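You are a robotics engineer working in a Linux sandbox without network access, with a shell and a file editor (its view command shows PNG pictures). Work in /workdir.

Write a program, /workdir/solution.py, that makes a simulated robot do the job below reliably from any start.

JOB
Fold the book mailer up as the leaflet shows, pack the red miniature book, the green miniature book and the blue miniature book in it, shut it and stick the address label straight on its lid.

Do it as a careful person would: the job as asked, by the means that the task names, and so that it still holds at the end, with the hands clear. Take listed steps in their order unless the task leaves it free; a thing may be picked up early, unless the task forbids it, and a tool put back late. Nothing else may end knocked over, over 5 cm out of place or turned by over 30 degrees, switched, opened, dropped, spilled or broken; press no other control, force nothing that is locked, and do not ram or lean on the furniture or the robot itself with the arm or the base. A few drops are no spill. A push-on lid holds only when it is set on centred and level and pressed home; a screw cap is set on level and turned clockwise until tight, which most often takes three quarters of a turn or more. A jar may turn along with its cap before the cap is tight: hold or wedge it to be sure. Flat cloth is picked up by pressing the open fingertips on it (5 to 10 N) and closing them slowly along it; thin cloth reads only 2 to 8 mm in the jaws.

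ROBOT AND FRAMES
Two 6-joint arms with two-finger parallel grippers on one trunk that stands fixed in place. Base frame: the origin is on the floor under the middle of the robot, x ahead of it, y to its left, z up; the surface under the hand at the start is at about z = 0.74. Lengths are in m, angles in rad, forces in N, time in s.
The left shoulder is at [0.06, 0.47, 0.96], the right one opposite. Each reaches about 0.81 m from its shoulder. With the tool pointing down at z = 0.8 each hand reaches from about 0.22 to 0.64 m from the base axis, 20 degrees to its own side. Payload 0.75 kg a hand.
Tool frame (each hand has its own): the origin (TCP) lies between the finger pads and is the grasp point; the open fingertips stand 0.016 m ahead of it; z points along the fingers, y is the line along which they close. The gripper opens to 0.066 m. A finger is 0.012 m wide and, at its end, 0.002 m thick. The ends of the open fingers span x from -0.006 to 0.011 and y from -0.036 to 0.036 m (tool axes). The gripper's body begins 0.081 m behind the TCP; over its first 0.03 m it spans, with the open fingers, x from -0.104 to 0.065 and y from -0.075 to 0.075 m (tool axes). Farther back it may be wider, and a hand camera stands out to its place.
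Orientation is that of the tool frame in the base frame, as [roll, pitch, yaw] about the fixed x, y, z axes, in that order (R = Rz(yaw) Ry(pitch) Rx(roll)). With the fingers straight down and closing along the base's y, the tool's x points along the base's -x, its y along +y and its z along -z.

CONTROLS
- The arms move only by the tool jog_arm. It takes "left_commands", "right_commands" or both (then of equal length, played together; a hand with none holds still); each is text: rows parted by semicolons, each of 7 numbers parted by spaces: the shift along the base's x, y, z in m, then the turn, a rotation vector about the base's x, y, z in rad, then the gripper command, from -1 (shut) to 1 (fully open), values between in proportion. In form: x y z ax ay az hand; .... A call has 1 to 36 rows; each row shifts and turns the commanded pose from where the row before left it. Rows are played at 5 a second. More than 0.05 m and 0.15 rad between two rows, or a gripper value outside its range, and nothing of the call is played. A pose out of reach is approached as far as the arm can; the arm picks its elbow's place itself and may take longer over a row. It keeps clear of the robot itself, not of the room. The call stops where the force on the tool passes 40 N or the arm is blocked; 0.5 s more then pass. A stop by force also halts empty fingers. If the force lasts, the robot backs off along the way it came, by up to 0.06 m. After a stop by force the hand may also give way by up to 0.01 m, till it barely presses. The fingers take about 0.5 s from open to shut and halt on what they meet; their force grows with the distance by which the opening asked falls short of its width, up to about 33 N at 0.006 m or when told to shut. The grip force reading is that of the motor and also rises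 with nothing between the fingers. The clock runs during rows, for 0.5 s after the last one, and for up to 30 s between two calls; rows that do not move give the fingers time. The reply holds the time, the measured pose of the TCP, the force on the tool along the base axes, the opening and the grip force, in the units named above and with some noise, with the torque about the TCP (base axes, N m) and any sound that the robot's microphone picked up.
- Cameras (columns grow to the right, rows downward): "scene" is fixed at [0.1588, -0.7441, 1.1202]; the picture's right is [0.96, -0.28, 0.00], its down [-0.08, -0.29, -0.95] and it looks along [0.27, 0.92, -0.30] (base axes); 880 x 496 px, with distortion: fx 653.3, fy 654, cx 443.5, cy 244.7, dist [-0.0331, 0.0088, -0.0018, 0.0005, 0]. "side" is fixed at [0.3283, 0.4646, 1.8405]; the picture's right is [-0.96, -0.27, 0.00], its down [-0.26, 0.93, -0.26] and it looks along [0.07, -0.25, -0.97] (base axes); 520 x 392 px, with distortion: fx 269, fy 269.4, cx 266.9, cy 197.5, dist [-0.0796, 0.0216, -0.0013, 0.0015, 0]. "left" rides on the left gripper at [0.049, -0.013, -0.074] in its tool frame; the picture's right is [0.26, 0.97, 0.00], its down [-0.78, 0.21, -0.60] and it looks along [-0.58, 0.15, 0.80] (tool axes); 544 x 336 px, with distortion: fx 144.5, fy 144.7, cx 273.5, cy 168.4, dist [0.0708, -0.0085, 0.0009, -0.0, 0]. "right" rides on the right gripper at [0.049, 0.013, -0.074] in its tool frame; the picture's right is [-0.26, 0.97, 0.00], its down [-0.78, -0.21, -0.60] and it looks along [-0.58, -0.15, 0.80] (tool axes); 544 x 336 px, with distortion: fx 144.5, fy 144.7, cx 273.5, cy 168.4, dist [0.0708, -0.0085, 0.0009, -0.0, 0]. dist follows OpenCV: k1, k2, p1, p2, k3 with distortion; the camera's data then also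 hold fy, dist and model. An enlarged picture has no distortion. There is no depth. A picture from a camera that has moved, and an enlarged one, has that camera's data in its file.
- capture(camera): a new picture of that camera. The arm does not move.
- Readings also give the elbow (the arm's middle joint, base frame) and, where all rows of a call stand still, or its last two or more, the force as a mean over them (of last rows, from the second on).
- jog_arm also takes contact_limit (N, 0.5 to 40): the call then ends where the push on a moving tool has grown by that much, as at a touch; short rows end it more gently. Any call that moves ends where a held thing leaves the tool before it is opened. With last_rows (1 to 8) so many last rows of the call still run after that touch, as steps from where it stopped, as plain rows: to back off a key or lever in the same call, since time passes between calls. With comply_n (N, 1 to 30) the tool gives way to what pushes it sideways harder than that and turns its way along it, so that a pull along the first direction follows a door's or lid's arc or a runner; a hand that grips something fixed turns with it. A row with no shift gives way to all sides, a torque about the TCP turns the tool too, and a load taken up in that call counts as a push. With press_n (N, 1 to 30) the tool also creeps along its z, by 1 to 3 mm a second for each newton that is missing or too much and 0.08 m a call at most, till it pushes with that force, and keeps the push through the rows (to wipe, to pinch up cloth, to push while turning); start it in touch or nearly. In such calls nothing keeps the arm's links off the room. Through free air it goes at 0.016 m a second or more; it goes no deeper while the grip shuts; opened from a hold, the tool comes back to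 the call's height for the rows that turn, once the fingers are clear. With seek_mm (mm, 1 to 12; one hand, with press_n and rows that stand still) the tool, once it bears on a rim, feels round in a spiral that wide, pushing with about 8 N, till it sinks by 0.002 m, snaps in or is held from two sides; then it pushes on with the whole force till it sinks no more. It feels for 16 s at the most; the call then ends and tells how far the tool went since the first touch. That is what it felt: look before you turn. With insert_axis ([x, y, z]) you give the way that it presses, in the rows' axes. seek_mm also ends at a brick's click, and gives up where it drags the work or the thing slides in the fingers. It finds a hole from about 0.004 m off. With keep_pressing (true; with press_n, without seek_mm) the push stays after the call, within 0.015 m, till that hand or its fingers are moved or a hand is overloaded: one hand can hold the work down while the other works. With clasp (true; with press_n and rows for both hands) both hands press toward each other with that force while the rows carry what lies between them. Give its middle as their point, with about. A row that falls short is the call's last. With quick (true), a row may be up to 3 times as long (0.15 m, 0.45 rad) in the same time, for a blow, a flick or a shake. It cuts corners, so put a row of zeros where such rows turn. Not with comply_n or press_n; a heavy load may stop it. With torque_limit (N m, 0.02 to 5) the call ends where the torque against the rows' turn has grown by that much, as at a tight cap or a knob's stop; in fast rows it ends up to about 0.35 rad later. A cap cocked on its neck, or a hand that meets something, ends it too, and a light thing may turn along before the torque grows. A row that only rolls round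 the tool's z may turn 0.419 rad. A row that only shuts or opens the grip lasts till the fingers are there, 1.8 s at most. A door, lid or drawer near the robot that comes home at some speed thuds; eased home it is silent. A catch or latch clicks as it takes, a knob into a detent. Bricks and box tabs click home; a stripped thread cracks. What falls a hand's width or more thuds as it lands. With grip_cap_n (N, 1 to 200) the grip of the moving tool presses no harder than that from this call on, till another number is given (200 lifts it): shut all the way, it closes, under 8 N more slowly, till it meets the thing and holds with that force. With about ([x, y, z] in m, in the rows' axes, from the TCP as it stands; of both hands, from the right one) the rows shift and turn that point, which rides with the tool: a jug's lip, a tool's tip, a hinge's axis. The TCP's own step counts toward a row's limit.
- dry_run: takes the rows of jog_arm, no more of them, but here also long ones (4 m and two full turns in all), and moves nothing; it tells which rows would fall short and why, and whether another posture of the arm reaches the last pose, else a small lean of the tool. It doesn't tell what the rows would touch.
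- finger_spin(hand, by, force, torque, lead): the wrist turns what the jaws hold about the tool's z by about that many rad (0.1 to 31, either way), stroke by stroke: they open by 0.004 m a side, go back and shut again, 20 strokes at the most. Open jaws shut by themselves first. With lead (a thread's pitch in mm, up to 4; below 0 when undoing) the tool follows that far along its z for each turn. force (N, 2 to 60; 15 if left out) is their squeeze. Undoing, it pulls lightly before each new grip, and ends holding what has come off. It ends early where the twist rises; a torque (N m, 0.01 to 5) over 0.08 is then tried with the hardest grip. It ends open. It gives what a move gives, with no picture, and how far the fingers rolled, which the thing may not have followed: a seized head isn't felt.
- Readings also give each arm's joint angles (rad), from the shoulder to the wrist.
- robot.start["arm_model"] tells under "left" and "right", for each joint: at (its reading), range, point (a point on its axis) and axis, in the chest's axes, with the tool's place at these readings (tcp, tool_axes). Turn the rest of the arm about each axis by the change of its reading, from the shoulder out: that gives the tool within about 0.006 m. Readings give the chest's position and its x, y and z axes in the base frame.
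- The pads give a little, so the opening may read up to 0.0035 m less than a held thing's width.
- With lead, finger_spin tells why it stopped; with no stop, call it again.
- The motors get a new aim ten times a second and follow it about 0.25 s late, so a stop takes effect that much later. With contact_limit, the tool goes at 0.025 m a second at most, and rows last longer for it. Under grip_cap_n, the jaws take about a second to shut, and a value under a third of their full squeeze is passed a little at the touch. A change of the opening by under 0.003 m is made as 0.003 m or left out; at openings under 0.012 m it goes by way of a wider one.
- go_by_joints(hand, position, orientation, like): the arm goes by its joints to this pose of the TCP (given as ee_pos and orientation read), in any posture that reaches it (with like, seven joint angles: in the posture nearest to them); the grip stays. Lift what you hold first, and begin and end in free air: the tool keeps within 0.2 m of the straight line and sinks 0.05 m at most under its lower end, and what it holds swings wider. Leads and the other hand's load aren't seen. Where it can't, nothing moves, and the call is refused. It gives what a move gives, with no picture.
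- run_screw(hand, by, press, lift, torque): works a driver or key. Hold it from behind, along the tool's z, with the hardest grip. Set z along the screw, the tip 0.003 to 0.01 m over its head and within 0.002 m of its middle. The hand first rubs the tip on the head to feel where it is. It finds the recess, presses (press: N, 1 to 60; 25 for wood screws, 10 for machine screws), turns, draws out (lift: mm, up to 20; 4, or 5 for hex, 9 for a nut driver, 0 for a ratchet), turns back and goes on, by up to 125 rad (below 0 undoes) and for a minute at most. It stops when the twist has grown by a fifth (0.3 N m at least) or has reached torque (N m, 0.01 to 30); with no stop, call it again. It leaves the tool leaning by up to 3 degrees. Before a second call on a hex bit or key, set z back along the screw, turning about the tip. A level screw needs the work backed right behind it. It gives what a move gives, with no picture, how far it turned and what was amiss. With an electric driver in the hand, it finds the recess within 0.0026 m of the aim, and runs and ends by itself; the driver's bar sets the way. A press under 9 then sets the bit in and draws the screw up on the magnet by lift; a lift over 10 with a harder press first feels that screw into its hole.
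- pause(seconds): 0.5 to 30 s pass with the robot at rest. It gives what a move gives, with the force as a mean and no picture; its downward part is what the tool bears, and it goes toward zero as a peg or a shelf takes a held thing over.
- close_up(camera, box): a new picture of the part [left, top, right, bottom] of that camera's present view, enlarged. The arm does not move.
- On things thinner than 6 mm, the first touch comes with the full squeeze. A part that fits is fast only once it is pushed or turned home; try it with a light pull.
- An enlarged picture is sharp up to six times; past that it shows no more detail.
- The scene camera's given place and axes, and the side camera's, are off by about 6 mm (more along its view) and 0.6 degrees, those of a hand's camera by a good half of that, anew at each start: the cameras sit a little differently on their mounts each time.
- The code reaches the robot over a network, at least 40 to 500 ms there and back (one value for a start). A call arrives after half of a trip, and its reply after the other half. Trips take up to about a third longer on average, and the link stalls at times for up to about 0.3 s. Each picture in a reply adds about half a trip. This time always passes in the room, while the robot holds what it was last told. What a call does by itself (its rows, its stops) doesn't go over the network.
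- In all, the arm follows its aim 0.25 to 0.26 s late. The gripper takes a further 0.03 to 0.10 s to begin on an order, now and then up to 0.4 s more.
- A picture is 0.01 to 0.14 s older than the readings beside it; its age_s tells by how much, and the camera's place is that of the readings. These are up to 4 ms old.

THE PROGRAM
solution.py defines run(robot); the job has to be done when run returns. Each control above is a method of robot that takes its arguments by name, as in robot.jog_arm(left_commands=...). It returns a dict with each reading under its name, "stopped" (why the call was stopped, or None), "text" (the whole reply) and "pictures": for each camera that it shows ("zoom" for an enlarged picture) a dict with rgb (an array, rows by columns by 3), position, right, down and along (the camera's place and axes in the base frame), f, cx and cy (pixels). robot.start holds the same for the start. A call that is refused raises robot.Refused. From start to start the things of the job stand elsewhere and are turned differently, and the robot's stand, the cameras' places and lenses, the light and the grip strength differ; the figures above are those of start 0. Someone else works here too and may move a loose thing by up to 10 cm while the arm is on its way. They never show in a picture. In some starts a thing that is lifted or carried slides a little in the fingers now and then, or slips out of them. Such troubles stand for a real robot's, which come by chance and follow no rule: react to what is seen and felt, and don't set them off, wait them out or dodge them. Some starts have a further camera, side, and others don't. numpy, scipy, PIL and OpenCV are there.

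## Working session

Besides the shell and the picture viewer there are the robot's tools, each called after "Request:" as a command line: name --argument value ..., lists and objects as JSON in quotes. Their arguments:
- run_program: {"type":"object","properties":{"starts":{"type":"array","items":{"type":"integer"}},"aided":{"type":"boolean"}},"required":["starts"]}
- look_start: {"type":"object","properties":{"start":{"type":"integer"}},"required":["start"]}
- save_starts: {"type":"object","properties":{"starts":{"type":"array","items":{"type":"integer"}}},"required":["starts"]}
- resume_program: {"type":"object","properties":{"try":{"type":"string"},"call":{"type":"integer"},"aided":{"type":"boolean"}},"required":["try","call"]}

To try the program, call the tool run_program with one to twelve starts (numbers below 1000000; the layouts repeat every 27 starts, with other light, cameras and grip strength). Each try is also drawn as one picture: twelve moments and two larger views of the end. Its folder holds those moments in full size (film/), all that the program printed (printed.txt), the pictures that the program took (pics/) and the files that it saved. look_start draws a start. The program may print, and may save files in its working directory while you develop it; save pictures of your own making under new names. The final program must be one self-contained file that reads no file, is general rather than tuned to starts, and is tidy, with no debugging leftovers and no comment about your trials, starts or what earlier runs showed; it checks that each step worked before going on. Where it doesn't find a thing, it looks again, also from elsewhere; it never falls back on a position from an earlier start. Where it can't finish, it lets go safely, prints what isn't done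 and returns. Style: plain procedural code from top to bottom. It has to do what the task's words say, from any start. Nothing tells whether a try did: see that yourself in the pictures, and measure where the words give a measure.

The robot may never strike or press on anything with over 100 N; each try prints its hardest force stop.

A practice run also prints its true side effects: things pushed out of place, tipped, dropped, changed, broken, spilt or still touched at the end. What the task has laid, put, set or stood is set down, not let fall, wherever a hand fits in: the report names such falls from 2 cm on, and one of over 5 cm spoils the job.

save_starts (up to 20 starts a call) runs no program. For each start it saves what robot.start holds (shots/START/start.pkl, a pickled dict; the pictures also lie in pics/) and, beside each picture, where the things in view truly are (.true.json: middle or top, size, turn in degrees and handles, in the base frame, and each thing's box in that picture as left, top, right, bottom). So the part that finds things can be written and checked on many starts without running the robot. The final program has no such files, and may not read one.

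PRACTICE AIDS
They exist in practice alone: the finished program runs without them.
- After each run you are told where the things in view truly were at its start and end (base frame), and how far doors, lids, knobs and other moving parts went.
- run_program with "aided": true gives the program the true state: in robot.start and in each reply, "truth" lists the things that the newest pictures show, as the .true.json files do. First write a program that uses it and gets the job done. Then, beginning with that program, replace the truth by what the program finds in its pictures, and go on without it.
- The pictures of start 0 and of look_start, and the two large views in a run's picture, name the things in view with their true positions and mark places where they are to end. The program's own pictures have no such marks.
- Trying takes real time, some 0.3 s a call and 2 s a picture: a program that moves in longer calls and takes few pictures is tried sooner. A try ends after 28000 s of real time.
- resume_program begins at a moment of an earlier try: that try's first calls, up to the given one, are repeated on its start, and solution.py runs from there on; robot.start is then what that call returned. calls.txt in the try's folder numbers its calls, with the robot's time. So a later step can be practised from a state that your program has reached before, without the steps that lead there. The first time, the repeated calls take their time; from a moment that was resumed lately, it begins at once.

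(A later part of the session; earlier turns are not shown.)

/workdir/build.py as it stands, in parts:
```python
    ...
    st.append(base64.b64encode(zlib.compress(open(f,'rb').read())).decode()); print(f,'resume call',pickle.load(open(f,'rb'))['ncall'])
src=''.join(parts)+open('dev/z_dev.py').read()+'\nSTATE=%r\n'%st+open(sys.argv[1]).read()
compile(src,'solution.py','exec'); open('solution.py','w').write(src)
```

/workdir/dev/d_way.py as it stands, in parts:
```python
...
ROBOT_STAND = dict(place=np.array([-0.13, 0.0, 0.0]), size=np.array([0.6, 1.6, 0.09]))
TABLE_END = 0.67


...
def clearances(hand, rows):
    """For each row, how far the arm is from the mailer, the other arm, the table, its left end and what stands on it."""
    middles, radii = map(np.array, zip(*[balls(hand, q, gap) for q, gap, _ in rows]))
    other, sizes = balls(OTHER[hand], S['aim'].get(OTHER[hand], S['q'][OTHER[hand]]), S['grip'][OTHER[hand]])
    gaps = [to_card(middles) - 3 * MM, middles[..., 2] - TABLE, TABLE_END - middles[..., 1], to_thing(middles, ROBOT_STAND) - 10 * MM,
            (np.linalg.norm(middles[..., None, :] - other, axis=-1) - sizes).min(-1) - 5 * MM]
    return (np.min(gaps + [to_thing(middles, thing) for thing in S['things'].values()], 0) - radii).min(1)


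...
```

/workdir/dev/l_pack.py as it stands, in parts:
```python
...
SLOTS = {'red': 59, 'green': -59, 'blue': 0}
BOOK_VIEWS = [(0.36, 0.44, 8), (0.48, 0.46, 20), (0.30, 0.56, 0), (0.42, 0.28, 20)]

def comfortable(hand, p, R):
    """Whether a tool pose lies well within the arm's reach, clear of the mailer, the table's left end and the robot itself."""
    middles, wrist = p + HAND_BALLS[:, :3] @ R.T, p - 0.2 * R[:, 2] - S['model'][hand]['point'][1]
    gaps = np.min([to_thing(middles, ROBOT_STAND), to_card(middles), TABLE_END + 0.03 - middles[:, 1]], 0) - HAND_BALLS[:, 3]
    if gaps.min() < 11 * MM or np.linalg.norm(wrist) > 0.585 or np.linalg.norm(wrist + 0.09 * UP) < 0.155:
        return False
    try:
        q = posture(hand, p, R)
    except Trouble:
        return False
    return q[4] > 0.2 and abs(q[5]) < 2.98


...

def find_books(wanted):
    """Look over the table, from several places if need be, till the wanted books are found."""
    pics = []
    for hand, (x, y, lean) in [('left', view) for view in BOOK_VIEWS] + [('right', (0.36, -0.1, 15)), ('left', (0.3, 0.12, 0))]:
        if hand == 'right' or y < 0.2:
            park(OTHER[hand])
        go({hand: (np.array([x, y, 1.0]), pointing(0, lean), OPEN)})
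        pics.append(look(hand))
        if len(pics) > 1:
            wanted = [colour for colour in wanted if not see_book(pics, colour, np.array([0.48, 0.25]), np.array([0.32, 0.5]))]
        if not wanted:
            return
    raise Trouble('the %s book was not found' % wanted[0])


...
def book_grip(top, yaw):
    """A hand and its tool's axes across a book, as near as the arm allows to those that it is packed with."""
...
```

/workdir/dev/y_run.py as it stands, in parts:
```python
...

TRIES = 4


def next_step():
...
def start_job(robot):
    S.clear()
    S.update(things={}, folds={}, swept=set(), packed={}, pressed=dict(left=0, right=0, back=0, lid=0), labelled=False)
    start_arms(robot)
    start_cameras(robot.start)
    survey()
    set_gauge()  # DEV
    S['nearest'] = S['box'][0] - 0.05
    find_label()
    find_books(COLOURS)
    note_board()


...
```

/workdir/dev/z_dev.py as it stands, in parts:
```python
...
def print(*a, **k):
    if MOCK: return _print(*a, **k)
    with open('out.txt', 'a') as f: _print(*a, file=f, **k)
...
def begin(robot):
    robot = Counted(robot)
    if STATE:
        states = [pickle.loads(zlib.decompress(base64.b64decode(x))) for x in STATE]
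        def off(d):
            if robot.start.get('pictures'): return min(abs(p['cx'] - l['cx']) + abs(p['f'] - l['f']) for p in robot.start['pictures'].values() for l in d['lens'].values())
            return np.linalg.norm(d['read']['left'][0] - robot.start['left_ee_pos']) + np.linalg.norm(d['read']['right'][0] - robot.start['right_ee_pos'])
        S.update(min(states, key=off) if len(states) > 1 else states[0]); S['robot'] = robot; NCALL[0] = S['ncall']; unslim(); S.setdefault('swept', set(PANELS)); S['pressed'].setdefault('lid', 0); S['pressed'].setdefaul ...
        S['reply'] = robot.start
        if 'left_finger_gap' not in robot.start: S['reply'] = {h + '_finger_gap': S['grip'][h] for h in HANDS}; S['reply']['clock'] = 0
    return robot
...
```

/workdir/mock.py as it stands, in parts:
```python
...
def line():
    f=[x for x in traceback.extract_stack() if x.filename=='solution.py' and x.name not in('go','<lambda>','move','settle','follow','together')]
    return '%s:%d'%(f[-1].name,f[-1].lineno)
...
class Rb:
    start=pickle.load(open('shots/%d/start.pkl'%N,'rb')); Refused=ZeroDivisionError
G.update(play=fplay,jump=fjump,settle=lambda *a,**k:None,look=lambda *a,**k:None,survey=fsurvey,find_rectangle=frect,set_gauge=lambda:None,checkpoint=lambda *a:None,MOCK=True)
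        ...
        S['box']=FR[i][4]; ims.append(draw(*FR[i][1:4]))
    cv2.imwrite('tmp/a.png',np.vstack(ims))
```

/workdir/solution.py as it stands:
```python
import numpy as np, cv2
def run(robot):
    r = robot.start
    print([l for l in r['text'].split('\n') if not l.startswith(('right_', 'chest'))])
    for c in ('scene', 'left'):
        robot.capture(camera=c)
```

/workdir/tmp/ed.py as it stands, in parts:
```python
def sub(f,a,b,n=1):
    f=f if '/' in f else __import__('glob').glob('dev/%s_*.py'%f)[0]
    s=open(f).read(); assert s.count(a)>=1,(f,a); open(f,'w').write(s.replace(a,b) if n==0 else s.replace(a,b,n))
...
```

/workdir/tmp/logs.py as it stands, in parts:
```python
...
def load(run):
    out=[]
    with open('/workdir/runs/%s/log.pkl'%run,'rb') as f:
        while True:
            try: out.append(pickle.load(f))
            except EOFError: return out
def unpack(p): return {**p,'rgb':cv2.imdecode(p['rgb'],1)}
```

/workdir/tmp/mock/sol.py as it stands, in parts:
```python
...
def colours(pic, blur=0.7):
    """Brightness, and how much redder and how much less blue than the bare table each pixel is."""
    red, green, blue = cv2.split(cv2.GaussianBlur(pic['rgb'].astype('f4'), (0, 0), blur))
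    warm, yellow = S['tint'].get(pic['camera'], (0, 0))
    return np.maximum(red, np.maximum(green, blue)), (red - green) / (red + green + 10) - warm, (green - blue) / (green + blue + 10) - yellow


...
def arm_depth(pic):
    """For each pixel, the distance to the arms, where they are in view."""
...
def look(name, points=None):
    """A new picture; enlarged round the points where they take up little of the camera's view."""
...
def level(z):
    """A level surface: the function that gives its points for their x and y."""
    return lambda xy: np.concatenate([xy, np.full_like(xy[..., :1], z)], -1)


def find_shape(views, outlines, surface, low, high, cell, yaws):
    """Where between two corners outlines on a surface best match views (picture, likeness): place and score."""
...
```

Request:
resume_program --try "110_start107" --call 434

```text
start 107: the program ran to its end; ended at 715 s after 2 calls; force stops 1, the hardest at 40 N; side effects: none; picture: runs/112_start107/film.png
truly, at the start (base frame, m): book mailer middle [0.292, 0.035, 0.741], turned -121.0 degrees; miniature book middle [0.39, 0.351, 0.76], turned -32.0 degrees; book mailer inside top [0.296, 0.033, 0.743], turned -121.0 degrees; miniature book middle [0.442, 0.446, 0.76], turned -29.0 degrees; miniature book middle [0.494, 0.541, 0.76], turned -25.0 degrees; address label middle [0.349, -0.331, 0.815], turned -111.0 degrees; book mailer back wall middle [0.364, -0.008, 0.741], turned to -0.0 degrees (shut 90.0, open 0.0); book mailer front wall middle [0.221, 0.077, 0.741], turned to 0.0 degrees (shut 90.0, open 0.0); book mailer right outer wall middle [0.223, -0.081, 0.741], turned to -0.0 degrees (shut 90.0, open 0.0); book mailer right back ear middle [0.3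, -0.112, 0.741], turned to 0.0 degrees (shut 90.0, open 0.0); book mailer right front ear middle [0.16, -0.029, 0.741], turned to -0.0 degrees (shut 90.0, open 0.0); book mailer left outer wall middle [0.361, 0.151, 0.741], turned to -0.0 degrees (shut 90.0, open 0.0); book mailer left back ear middle [0.425, 0.098, 0.741], turned to 0.0 degrees (shut 90.0, open 0.0); book mailer right wall top middle [0.205, -0.111, 0.741], turned to -0.0 degrees (shut 90.0, open 0.0); book mailer left front ear middle [0.285, 0.182, 0.741], turned to -0.0 degrees (shut 90.0, open 0.0); book mailer lid middle [0.434, -0.05, 0.741], turned to -0.0 degrees (shut 90.0, open 0.0)
truly, at the end (base frame, m): book mailer middle [0.399, 0.075, 0.741], turned -90.0 degrees; miniature book middle [0.405, 0.012, 0.751], turned 91.0 degrees; book mailer inside top [0.403, 0.075, 0.743], turned -90.0 degrees; miniature book middle [0.403, 0.133, 0.751], turned 86.0 degrees; miniature book middle [0.525, 0.524, 0.76], turned -24.0 degrees; address label middle [0.349, -0.331, 0.815], turned -111.0 degrees; book board middle [0.442, 0.446, 0.746], turned -29.0 degrees; book mailer right lid wing middle [0.457, -0.039, 0.854], turned to -14.6 degrees (shut 90.0, open 0.0); book mailer right wall top middle [0.398, -0.025, 0.805], turned to 84.4 degrees (shut 90.0, open 0.0); book mailer right outer wall middle [0.398, -0.028, 0.773], turned to 89.6 degrees (shut 90.0, open 0.0); book mailer right inner wall middle [0.398, -0.021, 0.775], turned to 95.0 degrees (shut 90.0, open 0.0); book mailer right back ear middle [0.427, -0.025, 0.772], turned to 89.5 degrees (shut 90.0, open 0.0); book mailer tuck flap middle [0.454, 0.075, 0.932], turned to 0.1 degrees (shut 90.0, open 0.0); book mailer lid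 middle [0.451, 0.075, 0.854], turned to -1.7 degrees (shut 90.0, open 0.0); book mailer front wall middle [0.347, 0.075, 0.773], turned to 89.4 degrees (shut 90.0, open 0.0); label feeder middle [0.389, -0.347, 0.777], turned -111.0 degrees
truly, parts that move: book mailer back wall turns from 90 (shut) to 0 (open) degrees: -0 at the start, -0 to 91.3 on the way, 90.1 at the end; book mailer front wall turns from 90 (shut) to 0 (open) degrees: 0 at the start, 0 to 160.4 on the way, 89.4 at the end; book mailer right outer wall turns from 90 (shut) to 0 (open) degrees: -0 at the start, -0 to 90.5 on the way, 89.6 at the end; book mailer right back ear turns from 90 (shut) to 0 (open) degrees: 0 at the start, -63.9 to 172 on the way, 89.5 at the end; book mailer right front ear turns from 90 (shut) to 0 (open) degrees: -0 at the start, -75.7 to 172 on the way, 89.4 at the end; book mailer left outer wall turns from 90 (shut) to 0 (open) degrees: -0 at the start, -0 to 90.5 on the way, 89.6 at the end; book mailer left back ear turns from 90 (shut) to 0 (open) degrees: 0 at the start, -63.9 to 172 on the way, 89.4 at the end; book mailer right wall top turns from 90 (shut) to 0 (open) degrees: -0 at the start, -0 to 98.8 on the way, 84.4 at the end
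['clock: 714.7', 'left_ee_pos: [0.4984, 0.5169, 0.7936]', 'left_orientation: [-3.117, -0.34, -2.119]', 'left_wrist_force: [8.6, -13.4, -20.7]', 'left_moment: [0.15, 0.16, -0.79]', 'left_finger_gap: 0.0', 'left_finger_force: 16.2', 'left_joint angles: [-0.223, 0.686, 0.0, 1.499, 0.279, 1.196, 0.668]', 'left_elbow: [0.29, 0.5221, 1.1548]', "left joints allow a turn about the tool's z of: [3.665, -2.269]", "right joints allow a turn about the tool's z of: [4.014, -1.92]", 'stops so far: 1, the hardest at 40 N']
```

```bash
cd /workdir && cat dev/e_cam.py | sed -n 1,175p; cat dev/h_things.py; cat tmp/env.py
```

```text
# ---------------------------------------------------------------- cameras

CARD_WARMER = 0.11


def pixels(pic, c):
    """Pixels of points given in the camera's axes."""
    x = c[..., :2] / np.maximum(c[..., 2:], 1e-3)
    if 'dist' in pic:
        k1, k2, p1, p2, _ = pic['dist']
        a, b = x[..., 0], x[..., 1]
        r2 = np.minimum(a * a + b * b, 5)
        k = 1 + k1 * r2 + k2 * r2 * r2
        x = np.stack([a * k + 2 * p1 * a * b + p2 * (r2 + 2 * a * a), b * k + p1 * (r2 + 2 * b * b) + 2 * p2 * a * b], -1)
    return x * [pic['f'], pic.get('fy', pic['f'])] + [pic['cx'], pic['cy']]


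def rays(pic, xy):
    """Directions, in the camera's axes, of the rays through pixels."""
    lens = np.array([[pic['f'], 0, pic['cx']], [0, pic.get('fy', pic['f']), pic['cy']], [0, 0, 1]])
    x = cv2.undistortPoints(xy.reshape(-1, 1, 2).astype('f8'), lens, np.array(pic.get('dist', [0] * 5), float))[:, 0]
    return unit(np.c_[x, np.ones(len(x))])


def given_pose(pic):
    U, _, V = np.linalg.svd(np.array([pic['right'], pic['down'], pic['along']]).T)
    return np.array(pic['position'], float), U @ V


def camera_pose(pic, cal=None):
    """Where the camera truly was, by the calibration."""
    name = pic['camera']
    cal = S['cal'][name] if cal is None else cal
    if name not in HANDS:
        p, R = given_pose(pic)
        return p + cal[:3], turn(cal[3:]) @ R
    p, R = true_pose(name, pic['q'][name], cal)
    offset, axes = S['mount'][name]
    return p + R @ (offset + cal[12:15]), R @ turn(cal[15:18]) @ axes


def sample(image, xy, outside=0.0):
    return map_coordinates(image, [xy[..., 1], xy[..., 0]], order=1, mode='constant', cval=outside)


def sample_at(pic, image, points, outside=0.0):
    """The image's values where the points appear in it."""
    p, R = camera_pose(pic)
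    c = (points - p) @ R
    return np.where(c[..., 2] > 0.35 * np.linalg.norm(c, axis=-1), sample(image, pixels(pic, c), outside), outside)


def colours(pic, blur=0.7):
    """Brightness, and how much redder and how much less blue than the bare table each pixel is."""
    red, green, blue = cv2.split(cv2.GaussianBlur(pic['rgb'].astype('f4'), (0, 0), blur))
    warm, yellow = S['tint'].get(pic['camera'], (0, 0))
    return np.maximum(red, np.maximum(green, blue)), (red - green) / (red + green + 10) - warm, (green - blue) / (green + blue + 10) - yellow


def card_or_table(pic):
    """For each pixel: 1 for card, -1 for the table, 0 where it is too dark or too colourful to tell."""
    bright, warm, yellow = colours(pic, 1.0)
    sure = np.clip((bright - 30) / 25, 0, 1) * np.clip((0.22 - yellow) / 0.05, 0, 1) * np.clip((0.2 - np.abs(warm - 0.05)) / 0.04, 0, 1)
    return np.clip((warm - CARD_WARMER / 2) / 0.03, -1, 1) * sure


def arm_depth(pic):
    """For each pixel, the distance to the arms, where they are in view."""
    height, width = pic['rgb'].shape[:2]
    grid = np.stack(np.meshgrid(np.arange(1.5, width, 4), np.arange(1.5, height, 4)), -1)
    p, R = camera_pose(pic)
    middles, radii = [], []
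    for hand in HANDS:
        count = 2 * len(FINGER_BALLS) if hand == pic['camera'] else None
        for column, values in zip((middles, radii), balls(hand, pic['q'][hand], pic['gap'][hand])):
            column.extend(values[:count])
    c, radii = (np.array(middles) - p) @ R, np.array(radii) * 1.1
    along = rays(pic, grid) @ c.T
    depth = np.where(((c * c).sum(1) - along ** 2 < radii ** 2) & (along > 0), along, 9).min(1).reshape(grid.shape[:2])
    return cv2.resize(cv2.erode(depth.astype('f4'), np.ones((3, 3))), (width, height), interpolation=cv2.INTER_NEAREST)


def note_arms(pic, name):
    """Note in a picture which camera took it and how the arms stood."""
    pic.update(camera=name, q=dict(S['q']), gap={hand: S['reply'][hand + '_finger_gap'] for hand in HANDS})
    if name in HANDS:
        p, R = given_pose(pic)
        offset, axes = S['mount'][name]
        q = solve(name, p - R @ axes.T @ offset, R @ axes.T, S['q'][name])
        pic['q'][name] = S['q'][name] if q is None else q
    return pic


def start_cameras(start):
    """Note how the cameras are mounted, and the colour that the table has in each."""
    S.update(mount={}, tint={}, lens={})
    table = np.stack(np.meshgrid(np.arange(0.3, 0.62, 0.005), np.arange(-0.45, 0.62, 0.005), TABLE), -1)
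    for name, pic in start['pictures'].items():
        if name in HANDS:
            p, R = given_pose(pic)
            P, Q = S['read'][name]
            S['mount'][name] = (Q.T @ (p - P), Q.T @ R)
        else:
            S['cal'][name] = np.zeros(6)
        S['lens'][name] = dict(note_arms(pic, name))
        bright, warm, yellow = [sample_at(pic, image, table) for image in colours(pic, 1.5)]
        lit = bright > 50
        greener = lit & (warm <= np.percentile(warm[lit], 60))
        S['tint'][name] = np.array([np.median(warm[greener]), np.median(yellow[greener])], 'f4')


def look(name, points=None):
    """A new picture; enlarged round the points where they take up little of the camera's view."""
    if points is not None:
        lens = dict(S['lens'][name], q=S['q'])
        p, R = camera_pose(lens)
        xy = pixels(lens, (points - p) @ R)
        size = np.array(lens['rgb'].shape[1::-1])
        low, high = np.clip(xy.min(0), 0, size), np.clip(xy.max(0), 0, size)
        half = max(((high - low) / size).max(), 0.25) * size / 2
        if half[0] < 0.33 * size[0]:
            middle = np.clip((low + high) / 2, half, size - half)
            box = [int(x) for x in (*(middle - half), *(middle + half))]
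            return note_arms(S['robot'].close_up(camera=name, box=box)['pictures']['zoom'], name)
    return note_arms(S['robot'].capture(camera=name)['pictures'][name], name)


def level(z):
    """A level surface: the function that gives its points for their x and y."""
    return lambda xy: np.concatenate([xy, np.full_like(xy[..., :1], z)], -1)


def find_shape(views, outlines, surface, low, high, cell, yaws):
    """Where between two corners outlines on a surface best match views (picture, likeness): place and score."""
    radius = int(max(np.linalg.norm(outline, axis=1).max() for outline in outlines) / cell) + 6
    x, y = np.meshgrid(*[np.arange(a - radius * cell, b + (radius + 1) * cell, cell) for a, b in zip(low, high)])
    total = sum(sample_at(pic, likeness, surface(np.dstack([x, y]))) for pic, likeness in views).astype('f4')
    best = (-np.inf, None)
    for yaw in yaws:
        shape = np.zeros((2 * radius + 1,) * 2, 'u1')
        for outline in outlines:
            corners = outline @ about_z(yaw)[:2, :2].T / cell + radius
            cv2.fillPoly(shape, [np.round(corners * 16).astype('i4')], 1, shift=4)
        template = (2.0 * shape - cv2.dilate(shape, np.ones((11, 11)))) / shape.sum()
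        _, score, _, at = cv2.minMaxLoc(cv2.matchTemplate(total, template.astype('f4'), cv2.TM_CCORR))
        if score > best[0]:
            best = (score, np.array([x[0, at[0] + radius], y[at[1] + radius, 0], yaw]))
    return best[1], best[0]


def edge_profile(image, x, across, span):
    """The image's values along lines across an edge, in half-pixel steps."""
    steps = np.arange(-span, span + 0.1, 0.5)
    return sample(image, x[:, None] + steps[:, None] * across[:, None], np.nan)


def strongest(strength, span):
    """For each line of edge strengths: where the peak lies, in pixels from the middle, and its height."""
    rows, i = np.arange(len(strength)), strength[:, 1:-1].argmax(1) + 1
    a, b, c = strength[rows, i - 1], strength[rows, i], strength[rows, i + 1]
    return (i + np.clip(0.5 * (a - c) / (a - 2 * b + c - 1e-6), -1, 1)) / 2 - span, b


def outline_drop(pic, x, across, span):
    """How sharply card gives way to table along lines across an edge."""
    redness = edge_profile(pic['redness'], x, across, span + 0.5)
    card = edge_profile(pic['card'], x, across, span + 3)
    return np.nan_to_num((redness[:, :-2] - redness[:, 2:]) * (card[:, :-12] > 0.2) * (card[:, 12:] < -0.2))


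def mark_card(pic):
    red, green, blue = cv2.split(cv2.GaussianBlur(pic['rgb'].astype('f4'), (0, 0), 0.7))
    pic.update(card=card_or_table(pic), redness=red - 0.4 * (green + blue), light=np.log(red + green + blue + 40))


# ---------------------------------------------------------------- finding the books and the label

BOOK = np.array([54.0, 78.0, 16.0])
LABEL = np.array([60.0, 80.0])
BOARD_HEIGHT, FEEDER_HEIGHT = 12 * MM, 75 * MM
COLOURS = ('red', 'green', 'blue')
ANY_TURN = np.radians(np.arange(-180, 0, 5))
CORNERS = np.array([(1, 1), (-1, 1), (-1, -1), (1, -1)]) / 2


def of_colour(pic, colour):
    """For each pixel: 1 where it has a book's colour or the label's white, -1 where not, 0 where that cannot be told."""
    bright, warm, yellow = colours(pic)
    if colour == 'white':
        grey = cv2.GaussianBlur(pic['rgb'].min(2).astype('f4'), (0, 0), 0.7)
        table = np.percentile(grey[(np.abs(warm) < 0.025) & (np.abs(yellow) < 0.03) & (bright > 40)], 70)
        match = np.minimum((grey / table - 1.4) / 0.3, (0.03 - yellow) / 0.04)
    else:
        match = {'red': warm - 0.45, 'green': np.minimum(-0.17 - warm, yellow + 0.15), 'blue': -0.25 - yellow}[colour] / 0.12
    match = cv2.morphologyEx(np.clip(match, -1, 1).astype('f4'), cv2.MORPH_CLOSE, np.ones((5, 5)))
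    if colour == 'white':
        return match * (arm_depth(pic) > 1)
    patches = cv2.morphologyEx(((match > 0.1) & (bright > 16)).astype('u1'), cv2.MORPH_CLOSE, np.ones((13, 13)))
    for outline in cv2.findContours(patches, cv2.RETR_EXTERNAL, cv2.CHAIN_APPROX_SIMPLE)[0]:
        cv2.fillConvexPoly(patches, cv2.convexHull(outline), 1)
    match = np.where(cv2.erode(patches, np.ones((3, 3))), np.maximum(match, 0.7), match)
    return np.where((arm_depth(pic) > 1) & (bright > 24), match, np.maximum(match, 0))


def refine_rectangle(views, size, place, surface):
    """Fit a rectangle on a surface closely to views (picture, likeness): its place, and the share of its edge that was seen."""
    corners = CORNERS * size * MM
    edge = np.concatenate([a + np.linspace(0.08, 0.92, 16)[:, None] * (b - a) for a, b in zip(corners, np.roll(corners, -1, 0))])
    out = np.repeat([(0, 1), (-1, 0), (0, -1), (1, 0)], 16, 0)
    distance = np.linalg.norm(surface(place[:2]) - camera_pose(views[0][0])[0])
    steps = np.array([MM, MM, 0.025])

    def contrast(x, width, images):
        halo, (x, y, yaw) = 4 * MM * np.tanh(x[3] / 4), place + x[:3] * steps
        points = surface(np.stack([edge + (halo - width) * out, edge + (halo + width) * out]) @ about_z(yaw)[:2, :2].T + [x, y])
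        return sum(np.subtract(*sample_at(pic, image, points)) for pic, image in images) / 2

    x = np.zeros(4)
    for width in (4 * MM, 2 * MM):
        blurred = [(pic, cv2.GaussianBlur(image, (0, 0), 0.7 * width * pic['f'] / distance)) for pic, image in views]
        x = minimize(lambda x: -contrast(x, width, blurred).mean(), x, method='Nelder-Mead',
                     options=dict(initial_simplex=x + np.eye(5, 4) * width / MM, xatol=0.05, fatol=1e-4)).x
    return place + x[:3] * steps, np.mean(contrast(x, 5 * MM, views) > 0.4)


def find_rectangle(pics, colour, size, surface, middle, reach, yaws=ANY_TURN):
    """Place (x, y, turn) of a rectangle of a colour on a surface within reach of a point, or None."""
    views = [(pic, of_colour(pic, colour)) for pic in pics]
    place, score = find_shape(views, [CORNERS * size * MM], surface, np.subtract(middle, reach), np.add(middle, reach), 3 * MM, yaws)
    place, share = refine_rectangle(views, size, place, surface)
    return place if score > 0.6 and share > 0.4 else None
import glob,pickle,re,sys
src=re.sub(r'.*# (DEV|TIDY)\n','',''.join(open(f).read() for f in sorted(glob.glob('/workdir/dev/[a-y]_*.py'))))
exec(compile(src,'sol','exec'))
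np.set_printoptions(precision=3,suppress=True,linewidth=200)
def ck(run,n=None):
    fs=sorted(glob.glob('/workdir/runs/%s/ck_*.pkl'%run)); f=fs[-1] if n is None else [x for x in fs if int(x[-7:-4])<=n][-1]
    S.clear(); S.update(pickle.load(open(f,'rb'))); return f
```

```bash
cd /workdir && cat > tmp/rim.py <<'E'
import pickle, json, glob, numpy as np, cv2
out=[]
for s in range(27):
    st=pickle.load(open('shots/%d/start.pkl'%s,'rb')); p=st['pictures']['left']
    xs=np.arange(0.15,0.85,0.002); ys=np.arange(0.80,0.45,-0.002)
    X,Y=np.meshgrid(xs,ys); P=np.stack([X,Y,np.full_like(X,0.74)],-1)-np.array(p['position'])
    c=np.stack([P@np.array(p[k]) for k in ('right','down','along')],-1)
    K=np.array([[p['f'],0,p['cx']],[0,p.get('fy',p['f']),p['cy']],[0,0,1]])
    uv=cv2.projectPoints(c.reshape(-1,3),np.zeros(3),np.zeros(3),K,np.array(p['dist'],float))[0].reshape(*X.shape,2).astype('f4')
    im=cv2.remap(np.ascontiguousarray(p['rgb'][...,::-1]),uv[...,0],uv[...,1],cv2.INTER_LINEAR)
    im=np.clip(im*1.6,0,255).astype('u1')[:, :220]
    for y in (0.6,0.65,0.7,0.75): r=int((0.8-y)/0.002); cv2.line(im,(0,r),(12,r),(0,255,255),1); cv2.putText(im,str(y),(14,r+3),0,0.3,(0,255,255),1)
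    cv2.putText(im,str(s),(190,14),0,0.5,(0,0,255),1)
    out.append(im)
while len(out)%6: out.append(out[0]*0)
cv2.imwrite('tmp/a.png',np.vstack([np.hstack(out[i:i+6]) for i in range(0,len(out),6)]))
E
python3 tmp/rim.py
```

```text
(no output)
```

View /workdir/tmp/a.png

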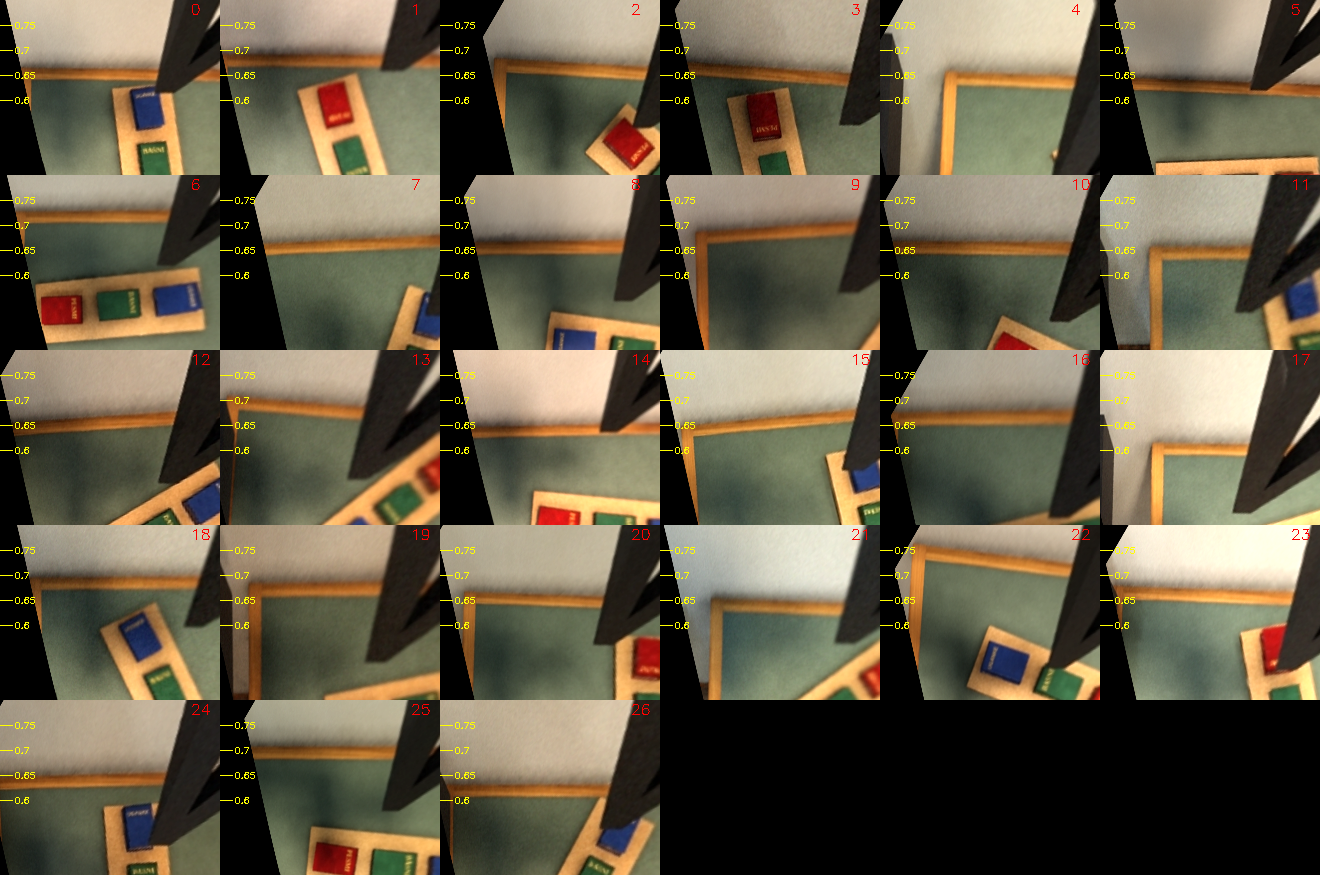

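```bash
cd /workdir && cp old/solution_run110.py solution.py; grep -n "things'\]" dev/[c-g]_*.py | cut -c1-200; cat tmp/logs.py; cat tmp/grips.py; python3 - <<'E'
import pickle
f=open('/workdir/runs/109_start83/log.pkl','rb'); L=[]
while True:
    try: L.append(pickle.load(f))
    except EOFError: break
print([t for t in L[-2]['others'] if 'label' in t['name']][:3])
print([(l['kind'],l['call'],l.get('colour'),len(l['pics'])) for l in L[:6]])
E
```

```text
dev/d_way.py:45:    return (np.min(gaps + [to_thing(middles, thing) for thing in S['things'].values()], 0) - radii).min(1)
import pickle,cv2,numpy as np
def load(run):
    out=[]
    with open('/workdir/runs/%s/log.pkl'%run,'rb') as f:
        while True:
            try: out.append(pickle.load(f))
            except EOFError: return out
def unpack(p): return {**p,'rgb':cv2.imdecode(p['rgb'],1)}
exec(open('/workdir/tmp/env.py').read())
import json,time
for d in sorted(glob.glob('/workdir/runs/10[24]_start*')+glob.glob('/workdir/runs/094_start*')):
    run=d.split('/')[-1]; out=run[9:]+': '
    cks=[pickle.load(open(f,'rb')) for f in sorted(glob.glob(d+'/ck_*.pkl'))]
    c=[x for x in cks if all(x['pressed'][h]>=2 for h in HANDS) and not x['packed']]
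    if c:
        S.clear(); S.update(c[0])
        for col in COLOURS:
            pl=S['things'][col]['place']
            try:
                h,R=book_grip(np.r_[pl[:2],.768],pl[2]); out+='%s az%.0f l%.0f, '%(h[0],np.degrees(np.arctan2(-R[1,0],-R[0,0]))+180,np.degrees(np.arccos(-R[2,2])))
            except Trouble: out+='NONE, '
    c=[x for x in cks if x['folds'].get('lid',0)>80] or cks
    S.clear(); S.update(c[0])
    try:
        c,R,h=label_grip(S['things']['label']['place']); out+='label %d p%.0f'%(h,np.degrees(np.arcsin(-R[2,2])))
    except Trouble: out+='label NONE'
    print(out)
[{'name': 'address label', 'centre': [0.371, 0.086, 0.804], 'size': [0.06, 0.08, 0.0], 'yaw': -92.0, 'tilt': 3, 'foot_top_z': [0.802, 0.806]}]
[('find', 29, 'white', 1), ('find', 33, 'red', 2), ('find', 33, 'green', 2), ('find', 33, 'blue', 2), ('locate', 38, None, 2), ('locate', 44, None, 2)]
```

```bash
cd /workdir && cat tmp/ed.py && sed -n '/^def survey/,$p' dev/f_cal.py && cat > tmp/wall.py <<'E'
exec(open('/workdir/tmp/env.py').read()); exec(open('/workdir/tmp/logs.py').read())
import time
def rim(pic):
    bright, warm, yellow = colours(pic)
    likeness = np.clip((yellow - 0.17) / 0.05, -1, 1) * (arm_depth(pic) > 1)
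    return find_shape([(pic, likeness)], [CORNERS * [0.4, 0.02]], level(TABLE), (0.46, 0.56), (0.46, 0.8), 4 * MM, np.radians(np.arange(-10, 11)))
res={}
for d in sorted(glob.glob('/workdir/runs/109_start*')+glob.glob('/workdir/runs/104_start*')+glob.glob('/workdir/runs/102_start*')+glob.glob('/workdir/runs/094_start*')+glob.glob('/workdir/runs/089_start*')):
    run=d.split('/')[-1]; s=int(run[9:])
    try: L=[l for l in load(run) if l['kind']=='find' and l['colour']=='red'][0]
    except Exception as e: print(run,e); continue
    S.clear(); S.update(pickle.load(open(sorted(glob.glob(d+'/ck_*.pkl'))[0],'rb')))
    o=''
    for p in L['pics'][:2]:
        t=time.time(); place,score=rim(unpack(p)); o+=' y%.3f a%+.0f s%.2f |'%(place[1],np.degrees(place[2]),score)
    res.setdefault(s%27,[]).append('%3d'%s+o)
for k in sorted(res): print(k,*res[k])
print(time.time()-t)
E
python3 tmp/wall.py
```

```text
def sub(f,a,b,n=1):
    f=f if '/' in f else __import__('glob').glob('dev/%s_*.py'%f)[0]
    s=open(f).read(); assert s.count(a)>=1,(f,a); open(f,'w').write(s.replace(a,b) if n==0 else s.replace(a,b,n))
def between(f,a,b,new):
    f=f if '/' in f else __import__('glob').glob('dev/%s_*.py'%f)[0]
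    s=open(f).read(); i=s.index(a); j=s.index(b,i) if b else len(s); open(f,'w').write(s[:i]+new+s[j:])
def note(t): open('NOTES.md','a').write('- '+t+'\n')
def survey_pose(hand, x, y, z, azimuth, lean, roll):
    """A tool pose over the blank, given for the right hand and mirrored for the left."""
    s = SIDE[hand]
    return np.array([x, y * s + np.clip(S['box'][1], -0.04, 0.04), z]), pointing(azimuth * s, lean, roll * s), OPEN


def survey():
    """Find the flat blank and calibrate the arms and cameras on it; begin again if it is moved meanwhile."""
    pics = list(S['robot'].start['pictures'].values())
    for _ in range(4):
        S['box'] = guess_blank(pics)
        for hand in HANDS:
            jump(hand, posture(hand, *survey_pose(hand, 0.33, -0.22, 0.96, 40, 5, 0)[:2]))
        pics = [look(name) for name in S['lens']]
        S['box'] = guess_blank(pics)
        sights = [sight_blank(pic, 7.5) for pic in pics]
        calibrate(sights)
        learn_tints(sights)
        for view in [(0.30, -0.15, 0.88, 90, 30, 0), (0.42, -0.16, 0.86, 120, 25, 60), (0.44, -0.14, 0.88, 80, 5, -70),
                     (0.33, -0.12, 0.87, 0, 25, -50), (0.30, -0.16, 0.85, 50, 0, 10)]:
            go({hand: survey_pose(hand, *view) for hand in HANDS})
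            pics = [look(hand) for hand in HANDS]
            sights += [sight_blank(pic, 3) for pic in pics]
            misfit = calibrate(sights)
        S['sights'] = sights  # DEV
        print([s['used'] for s in sights], misfit.round(1))  # DEV
        if sum(s['used'] < 40 or m > 4 for s, m in zip(sights, misfit) if s['pic']['camera'] in HANDS) < 2:
            return learn_tints(sights)
        S['cal'] = {name: 0 * cal for name, cal in S['cal'].items()}
    raise Trouble('the flat mailer was not found')
0  54 y0.684 a+0 s1.54 | y0.688 a+1 s1.59 |  81 y0.684 a+0 s1.51 | y0.684 a+0 s1.62 |
1   1 y0.684 a-1 s1.43 | y0.684 a+0 s1.57 |  28 y0.684 a+0 s1.53 | y0.684 a+0 s1.65 |  82 y0.684 a+0 s1.54 | y0.684 a+0 s1.67 |
2  56 y0.632 a-1 s1.67 | y0.632 a+0 s1.50 |  83 y0.632 a-1 s1.55 | y0.632 a+1 s1.49 |
3  57 y0.632 a-1 s1.59 | y0.636 a-2 s1.49 |  84 y0.628 a-2 s1.56 | y0.632 a-1 s1.53 |
4   4 y0.632 a-2 s1.50 | y0.636 a+1 s1.51 |  31 y0.632 a+0 s1.70 | y0.636 a-1 s1.52 |  58 y0.632 a+0 s1.63 | y0.636 a-1 s1.45 |  85 y0.636 a-1 s1.47 | y0.636 a+0 s1.52 |
5   5 y0.632 a+0 s1.74 | y0.632 a+0 s1.52 |  32 y0.632 a+0 s1.75 | y0.632 a+0 s1.54 |
6   6 y0.736 a+0 s1.47 | y0.736 a+0 s1.64 |  33 y0.736 a+0 s1.47 | y0.736 a+0 s1.64 |
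7   7 y0.684 a+0 s1.51 | y0.684 a+0 s1.62 |
8  62 y0.632 a-1 s1.48 | y0.632 a+1 s1.42 |
9   9 y0.680 a-1 s1.47 | y0.680 a+0 s1.54 |  36 y0.684 a-1 s1.46 | y0.684 a+0 s1.56 |  63 y0.684 a+0 s1.55 | y0.684 a+0 s1.66 |  63 y0.684 a+0 s1.55 | y0.684 a+0 s1.65 |  63 y0.684 a+0 s1.53 | y0.684 a+0 s1.63 |
10  64 y0.628 a+0 s1.59 | y0.632 a-1 s1.45 |
11  65 y0.632 a+0 s1.82 | y0.632 a+0 s1.53 |
12  39 y0.628 a+0 s1.65 | y0.632 a-1 s1.42 |  93 y0.632 a-1 s1.79 | y0.632 a+0 s1.46 |
13  67 y0.684 a-1 s1.50 | y0.688 a-1 s1.53 |
14  68 y0.684 a+0 s1.51 | y0.688 a+1 s1.55 |
15  69 y0.684 a-1 s1.46 | y0.684 a-1 s1.59 |
16  70 y0.632 a-1 s1.76 | y0.632 a+0 s1.47 |  70 y0.632 a-1 s1.77 | y0.632 a+0 s1.48 |
17  71 y0.632 a+0 s1.59 | y0.636 a-1 s1.50 |
18  72 y0.684 a+0 s1.61 | y0.684 a+0 s1.69 |
19  73 y0.632 a+0 s1.64 | y0.632 a+0 s1.51 |
20  74 y0.680 a+0 s1.49 | y0.684 a-1 s1.56 |  74 y0.680 a+0 s1.47 | y0.684 a-1 s1.56 |
21  48 y0.632 a-1 s1.53 | y0.632 a+1 s1.49 |  75 y0.632 a-1 s1.57 | y0.632 a+0 s1.46 |  75 y0.632 a-1 s1.56 | y0.632 a+0 s1.47 |
22  76 y0.680 a-1 s1.63 | y0.680 a-1 s1.63 |
23  77 y0.632 a+0 s1.74 | y0.632 a+0 s1.51 |
24  78 y0.628 a+0 s1.84 | y0.632 a-1 s1.51 |  78 y0.632 a-1 s1.81 | y0.632 a-1 s1.48 |
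25  52 y0.684 a-1 s1.39 | y0.684 a+0 s1.53 |  79 y0.680 a-2 s1.43 | y0.680 a+0 s1.54 |
26  80 y0.632 a-2 s1.48 | y0.636 a-1 s1.46 |
0.03159070014953613
```

```bash
cd /workdir && python3 - <<'E'
exec(open('tmp/ed.py').read())
sub('d',"TABLE_END = 0.67\n","")
sub('d',"TABLE_END - middles[..., 1]","S['wall'] - middles[..., 1]")
sub('d',"the other arm, the table, its left end and what stands on it","the other arm, the room's wall, the table and what stands on it")
sub('l',"TABLE_END + 0.03 - middles[:, 1]","S['wall'] - middles[:, 1]")
sub('l',"the mailer, the table's left end and the robot itself","the mailer, the room's wall and the robot itself")
sub('l',"(0.30, 0.56, 0)","(0.30, 0.50, 0)")
sub('l','''def find_books(wanted):''','''def see_wall(pic):
    """Note how far to the left the room's wall is, if the table's wooden rim that runs along it shows in a picture."""
    rim = np.clip((colours(pic)[2] - 0.17) / 0.05, -1, 1) * (arm_depth(pic) > 1)
    place, score = find_shape([(pic, rim)], [CORNERS * [0.4, 0.02]], level(TABLE), (0.46, 0.56), (0.46, 0.8), 4 * MM, [0])
    if score > 1:
        S['wall'] = place[1] + 15 * MM


def find_books(wanted):''')
sub('l',"        pics.append(look(hand))\n","        pics.append(look(hand))\n        see_wall(pics[-1])\n")
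sub('y',"labelled=False)","labelled=False, wall=NEAREST_WALL)")
sub('y',"TRIES = 4\n","TRIES = 4\nNEAREST_WALL = 0.62\n")
sub('dev/z_dev.py',"S['pressed'].setdefault('back', 1)","S['pressed'].setdefault('back', 1); S.setdefault('wall', 0.647)")
E
cat > tmp/grips.py <<'E'
exec(open('/workdir/tmp/env.py').read())
import json,time
W=dict(zip(range(27),[2,2,1,1,1,1,3,2,1,2,1,1,1,2,2,2,1,1,2,1,2,1,2,1,1,2,1]))
done=set(); rng=np.random.default_rng(0); bad=0; n=0
for d in sorted(glob.glob('/workdir/runs/10[249]_start*')+glob.glob('/workdir/runs/094_start*')+glob.glob('/workdir/runs/089_start*'))[::-1]:
    run=d.split('/')[-1]; k=int(run[9:])%27; out='%2d '%k+run[9:]+': '
    cks=[pickle.load(open(f,'rb')) for f in sorted(glob.glob(d+'/ck_*.pkl'))]
    c=[x for x in cks if all(x['pressed'][h]>=2 for h in HANDS) and not x['packed']]
    if not c or k in done: continue
    done.add(k); S.clear(); S.update(c[0]); S['wall']=0.58+0.052*W[k]+0.015
    for col in COLOURS:
        pl=S['things'][col]['place']
        try:
            h,R=book_grip(np.r_[pl[:2],.768],pl[2]); m=np.r_[pl[:2],.758]-R@TIP+HAND_BALLS[:,:3]@R.T
            out+='(%.2f,%.2f) az%.0f l%.0f w%.0f, '%(*pl[:2],np.degrees(np.arctan2(-R[1,0],-R[0,0]))+180,np.degrees(np.arccos(-R[2,2])),1000*(S['wall']-m[:,1]-HAND_BALLS[:,3]).min())
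        except Trouble: out+='(%.2f,%.2f,%.0f) NONE, '%(*pl[:2],np.degrees(pl[2]))
    print(out)
E
python3 tmp/grips.py | sort
```

```text
 0 81: (0.47,0.39) az272 l18 w149, (0.46,0.50) az97 l18 w158, (0.45,0.60) az98 l18 w52, 
 1 82: (0.38,0.59) az104 l18 w68, (0.42,0.49) az105 l18 w168, (0.44,0.38) az110 l18 w271, 
 2 83: (0.51,0.49) az140 l18 w103, (0.59,0.42) az322 l18 w113, (0.67,0.36) az326 l18 w183, 
 3 84: (0.39,0.54) az100 l18 w66, (0.41,0.43) az103 l18 w170, (0.44,0.33) az285 l18 w162, 
 4 85: (0.54,0.48) az117 l18 w126, (0.59,0.40) az120 l18 w206, (0.64,0.29) az303 l18 w213, 
 5 32: (0.54,0.43) az181 l18 w130, (0.44,0.43) az184 l18 w134, (0.33,0.42) az187 l18 w139, 
 6 33: (0.50,0.60) az110 l18 w106, (0.36,0.55) az188 l18 w117, (0.47,0.56) az190 l18 w102, 
 7 7: (0.49,0.32) az244 l18 w230, (0.53,0.42) az249 l18 w127, (0.57,0.52) az251 l18 w27, 
 8 62: (0.62,0.41) az343 l18 w142, (0.52,0.43) az172 l18 w144, (0.41,0.44) az175 l18 w127, 
 9 63: (0.50,0.33) az230 l18 w237, (0.56,0.42) az234 l18 w147, (0.63,0.50) az56 l18 w155, 
10 64: (0.42,0.42) az152 l18 w160, (0.52,0.38) az155 l18 w202, (0.62,0.33) az333 l18 w214, 
11 65: (0.57,0.33) az98 l18 w277, (0.54,0.43) az101 l18 w173, (0.52,0.53) az103 l18 w68, 
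12 93: (0.36,0.37) az205 l18 w180, (0.45,0.42) az207 l18 w129, (0.55,0.47) az211 l18 w79, 
13 67: (0.57,0.57) az39 l18 w71, (0.49,0.50) az222 l18 w81, (0.41,0.43) az225 l18 w147, 
14 68: (0.39,0.48) az169 l18 w138, (0.50,0.47) az173 l18 w149, (0.60,0.46) az350 l18 w153, 
15 69: (0.58,0.34) az94 l18 w311, (0.57,0.45) az98 l18 w206, (0.55,0.55) az99 l18 w101, 
16 70: (0.62,0.43) az10 l18 w136, (0.52,0.41) az193 l18 w146, (0.41,0.38) az196 l18 w170, 
17 71: (0.49,0.41) az194 l18 w143, (0.59,0.44) az17 l18 w131, (0.69,0.47) az19 l18 w102, 
18 72: (0.51,0.37) az113 l18 w281, (0.46,0.47) az116 l18 w185, (0.42,0.57) az118 l18 w90, 
19 73: (0.40,0.38) az189 l18 w175, (0.51,0.40) az192 l18 w151, (0.62,0.43) az14 l18 w147, 
20 74: (0.57,0.55) az86 l18 w104, (0.57,0.44) az269 l18 w94, (0.56,0.34) az92 l18 w316, 
21 75: (0.59,0.50) az35 l18 w91, (0.50,0.43) az217 l18 w106, (0.42,0.37) az220 l18 w165, 
22 76: (0.60,0.43) az340 l18 w177, (0.49,0.46) az163 l18 w170, (0.39,0.49) az167 l18 w138, 
23 77: (0.47,0.52) az100 l18 w81, (0.49,0.42) az103 l18 w185, (0.52,0.31) az108 l18 w290, 
24 78: (0.44,0.31) az268 l18 w178, (0.44,0.41) az271 l18 w72, (0.44,0.52) az94 l18 w82, 
25 79: (0.37,0.47) az172 l18 w150, (0.48,0.46) az175 l18 w157, (0.59,0.45) az178 l12 w165, 
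26 80: (0.39,0.35) az238 l18 w152, (0.44,0.45) az241 l18 w56, (0.49,0.54) az65 l18 w64, 
```

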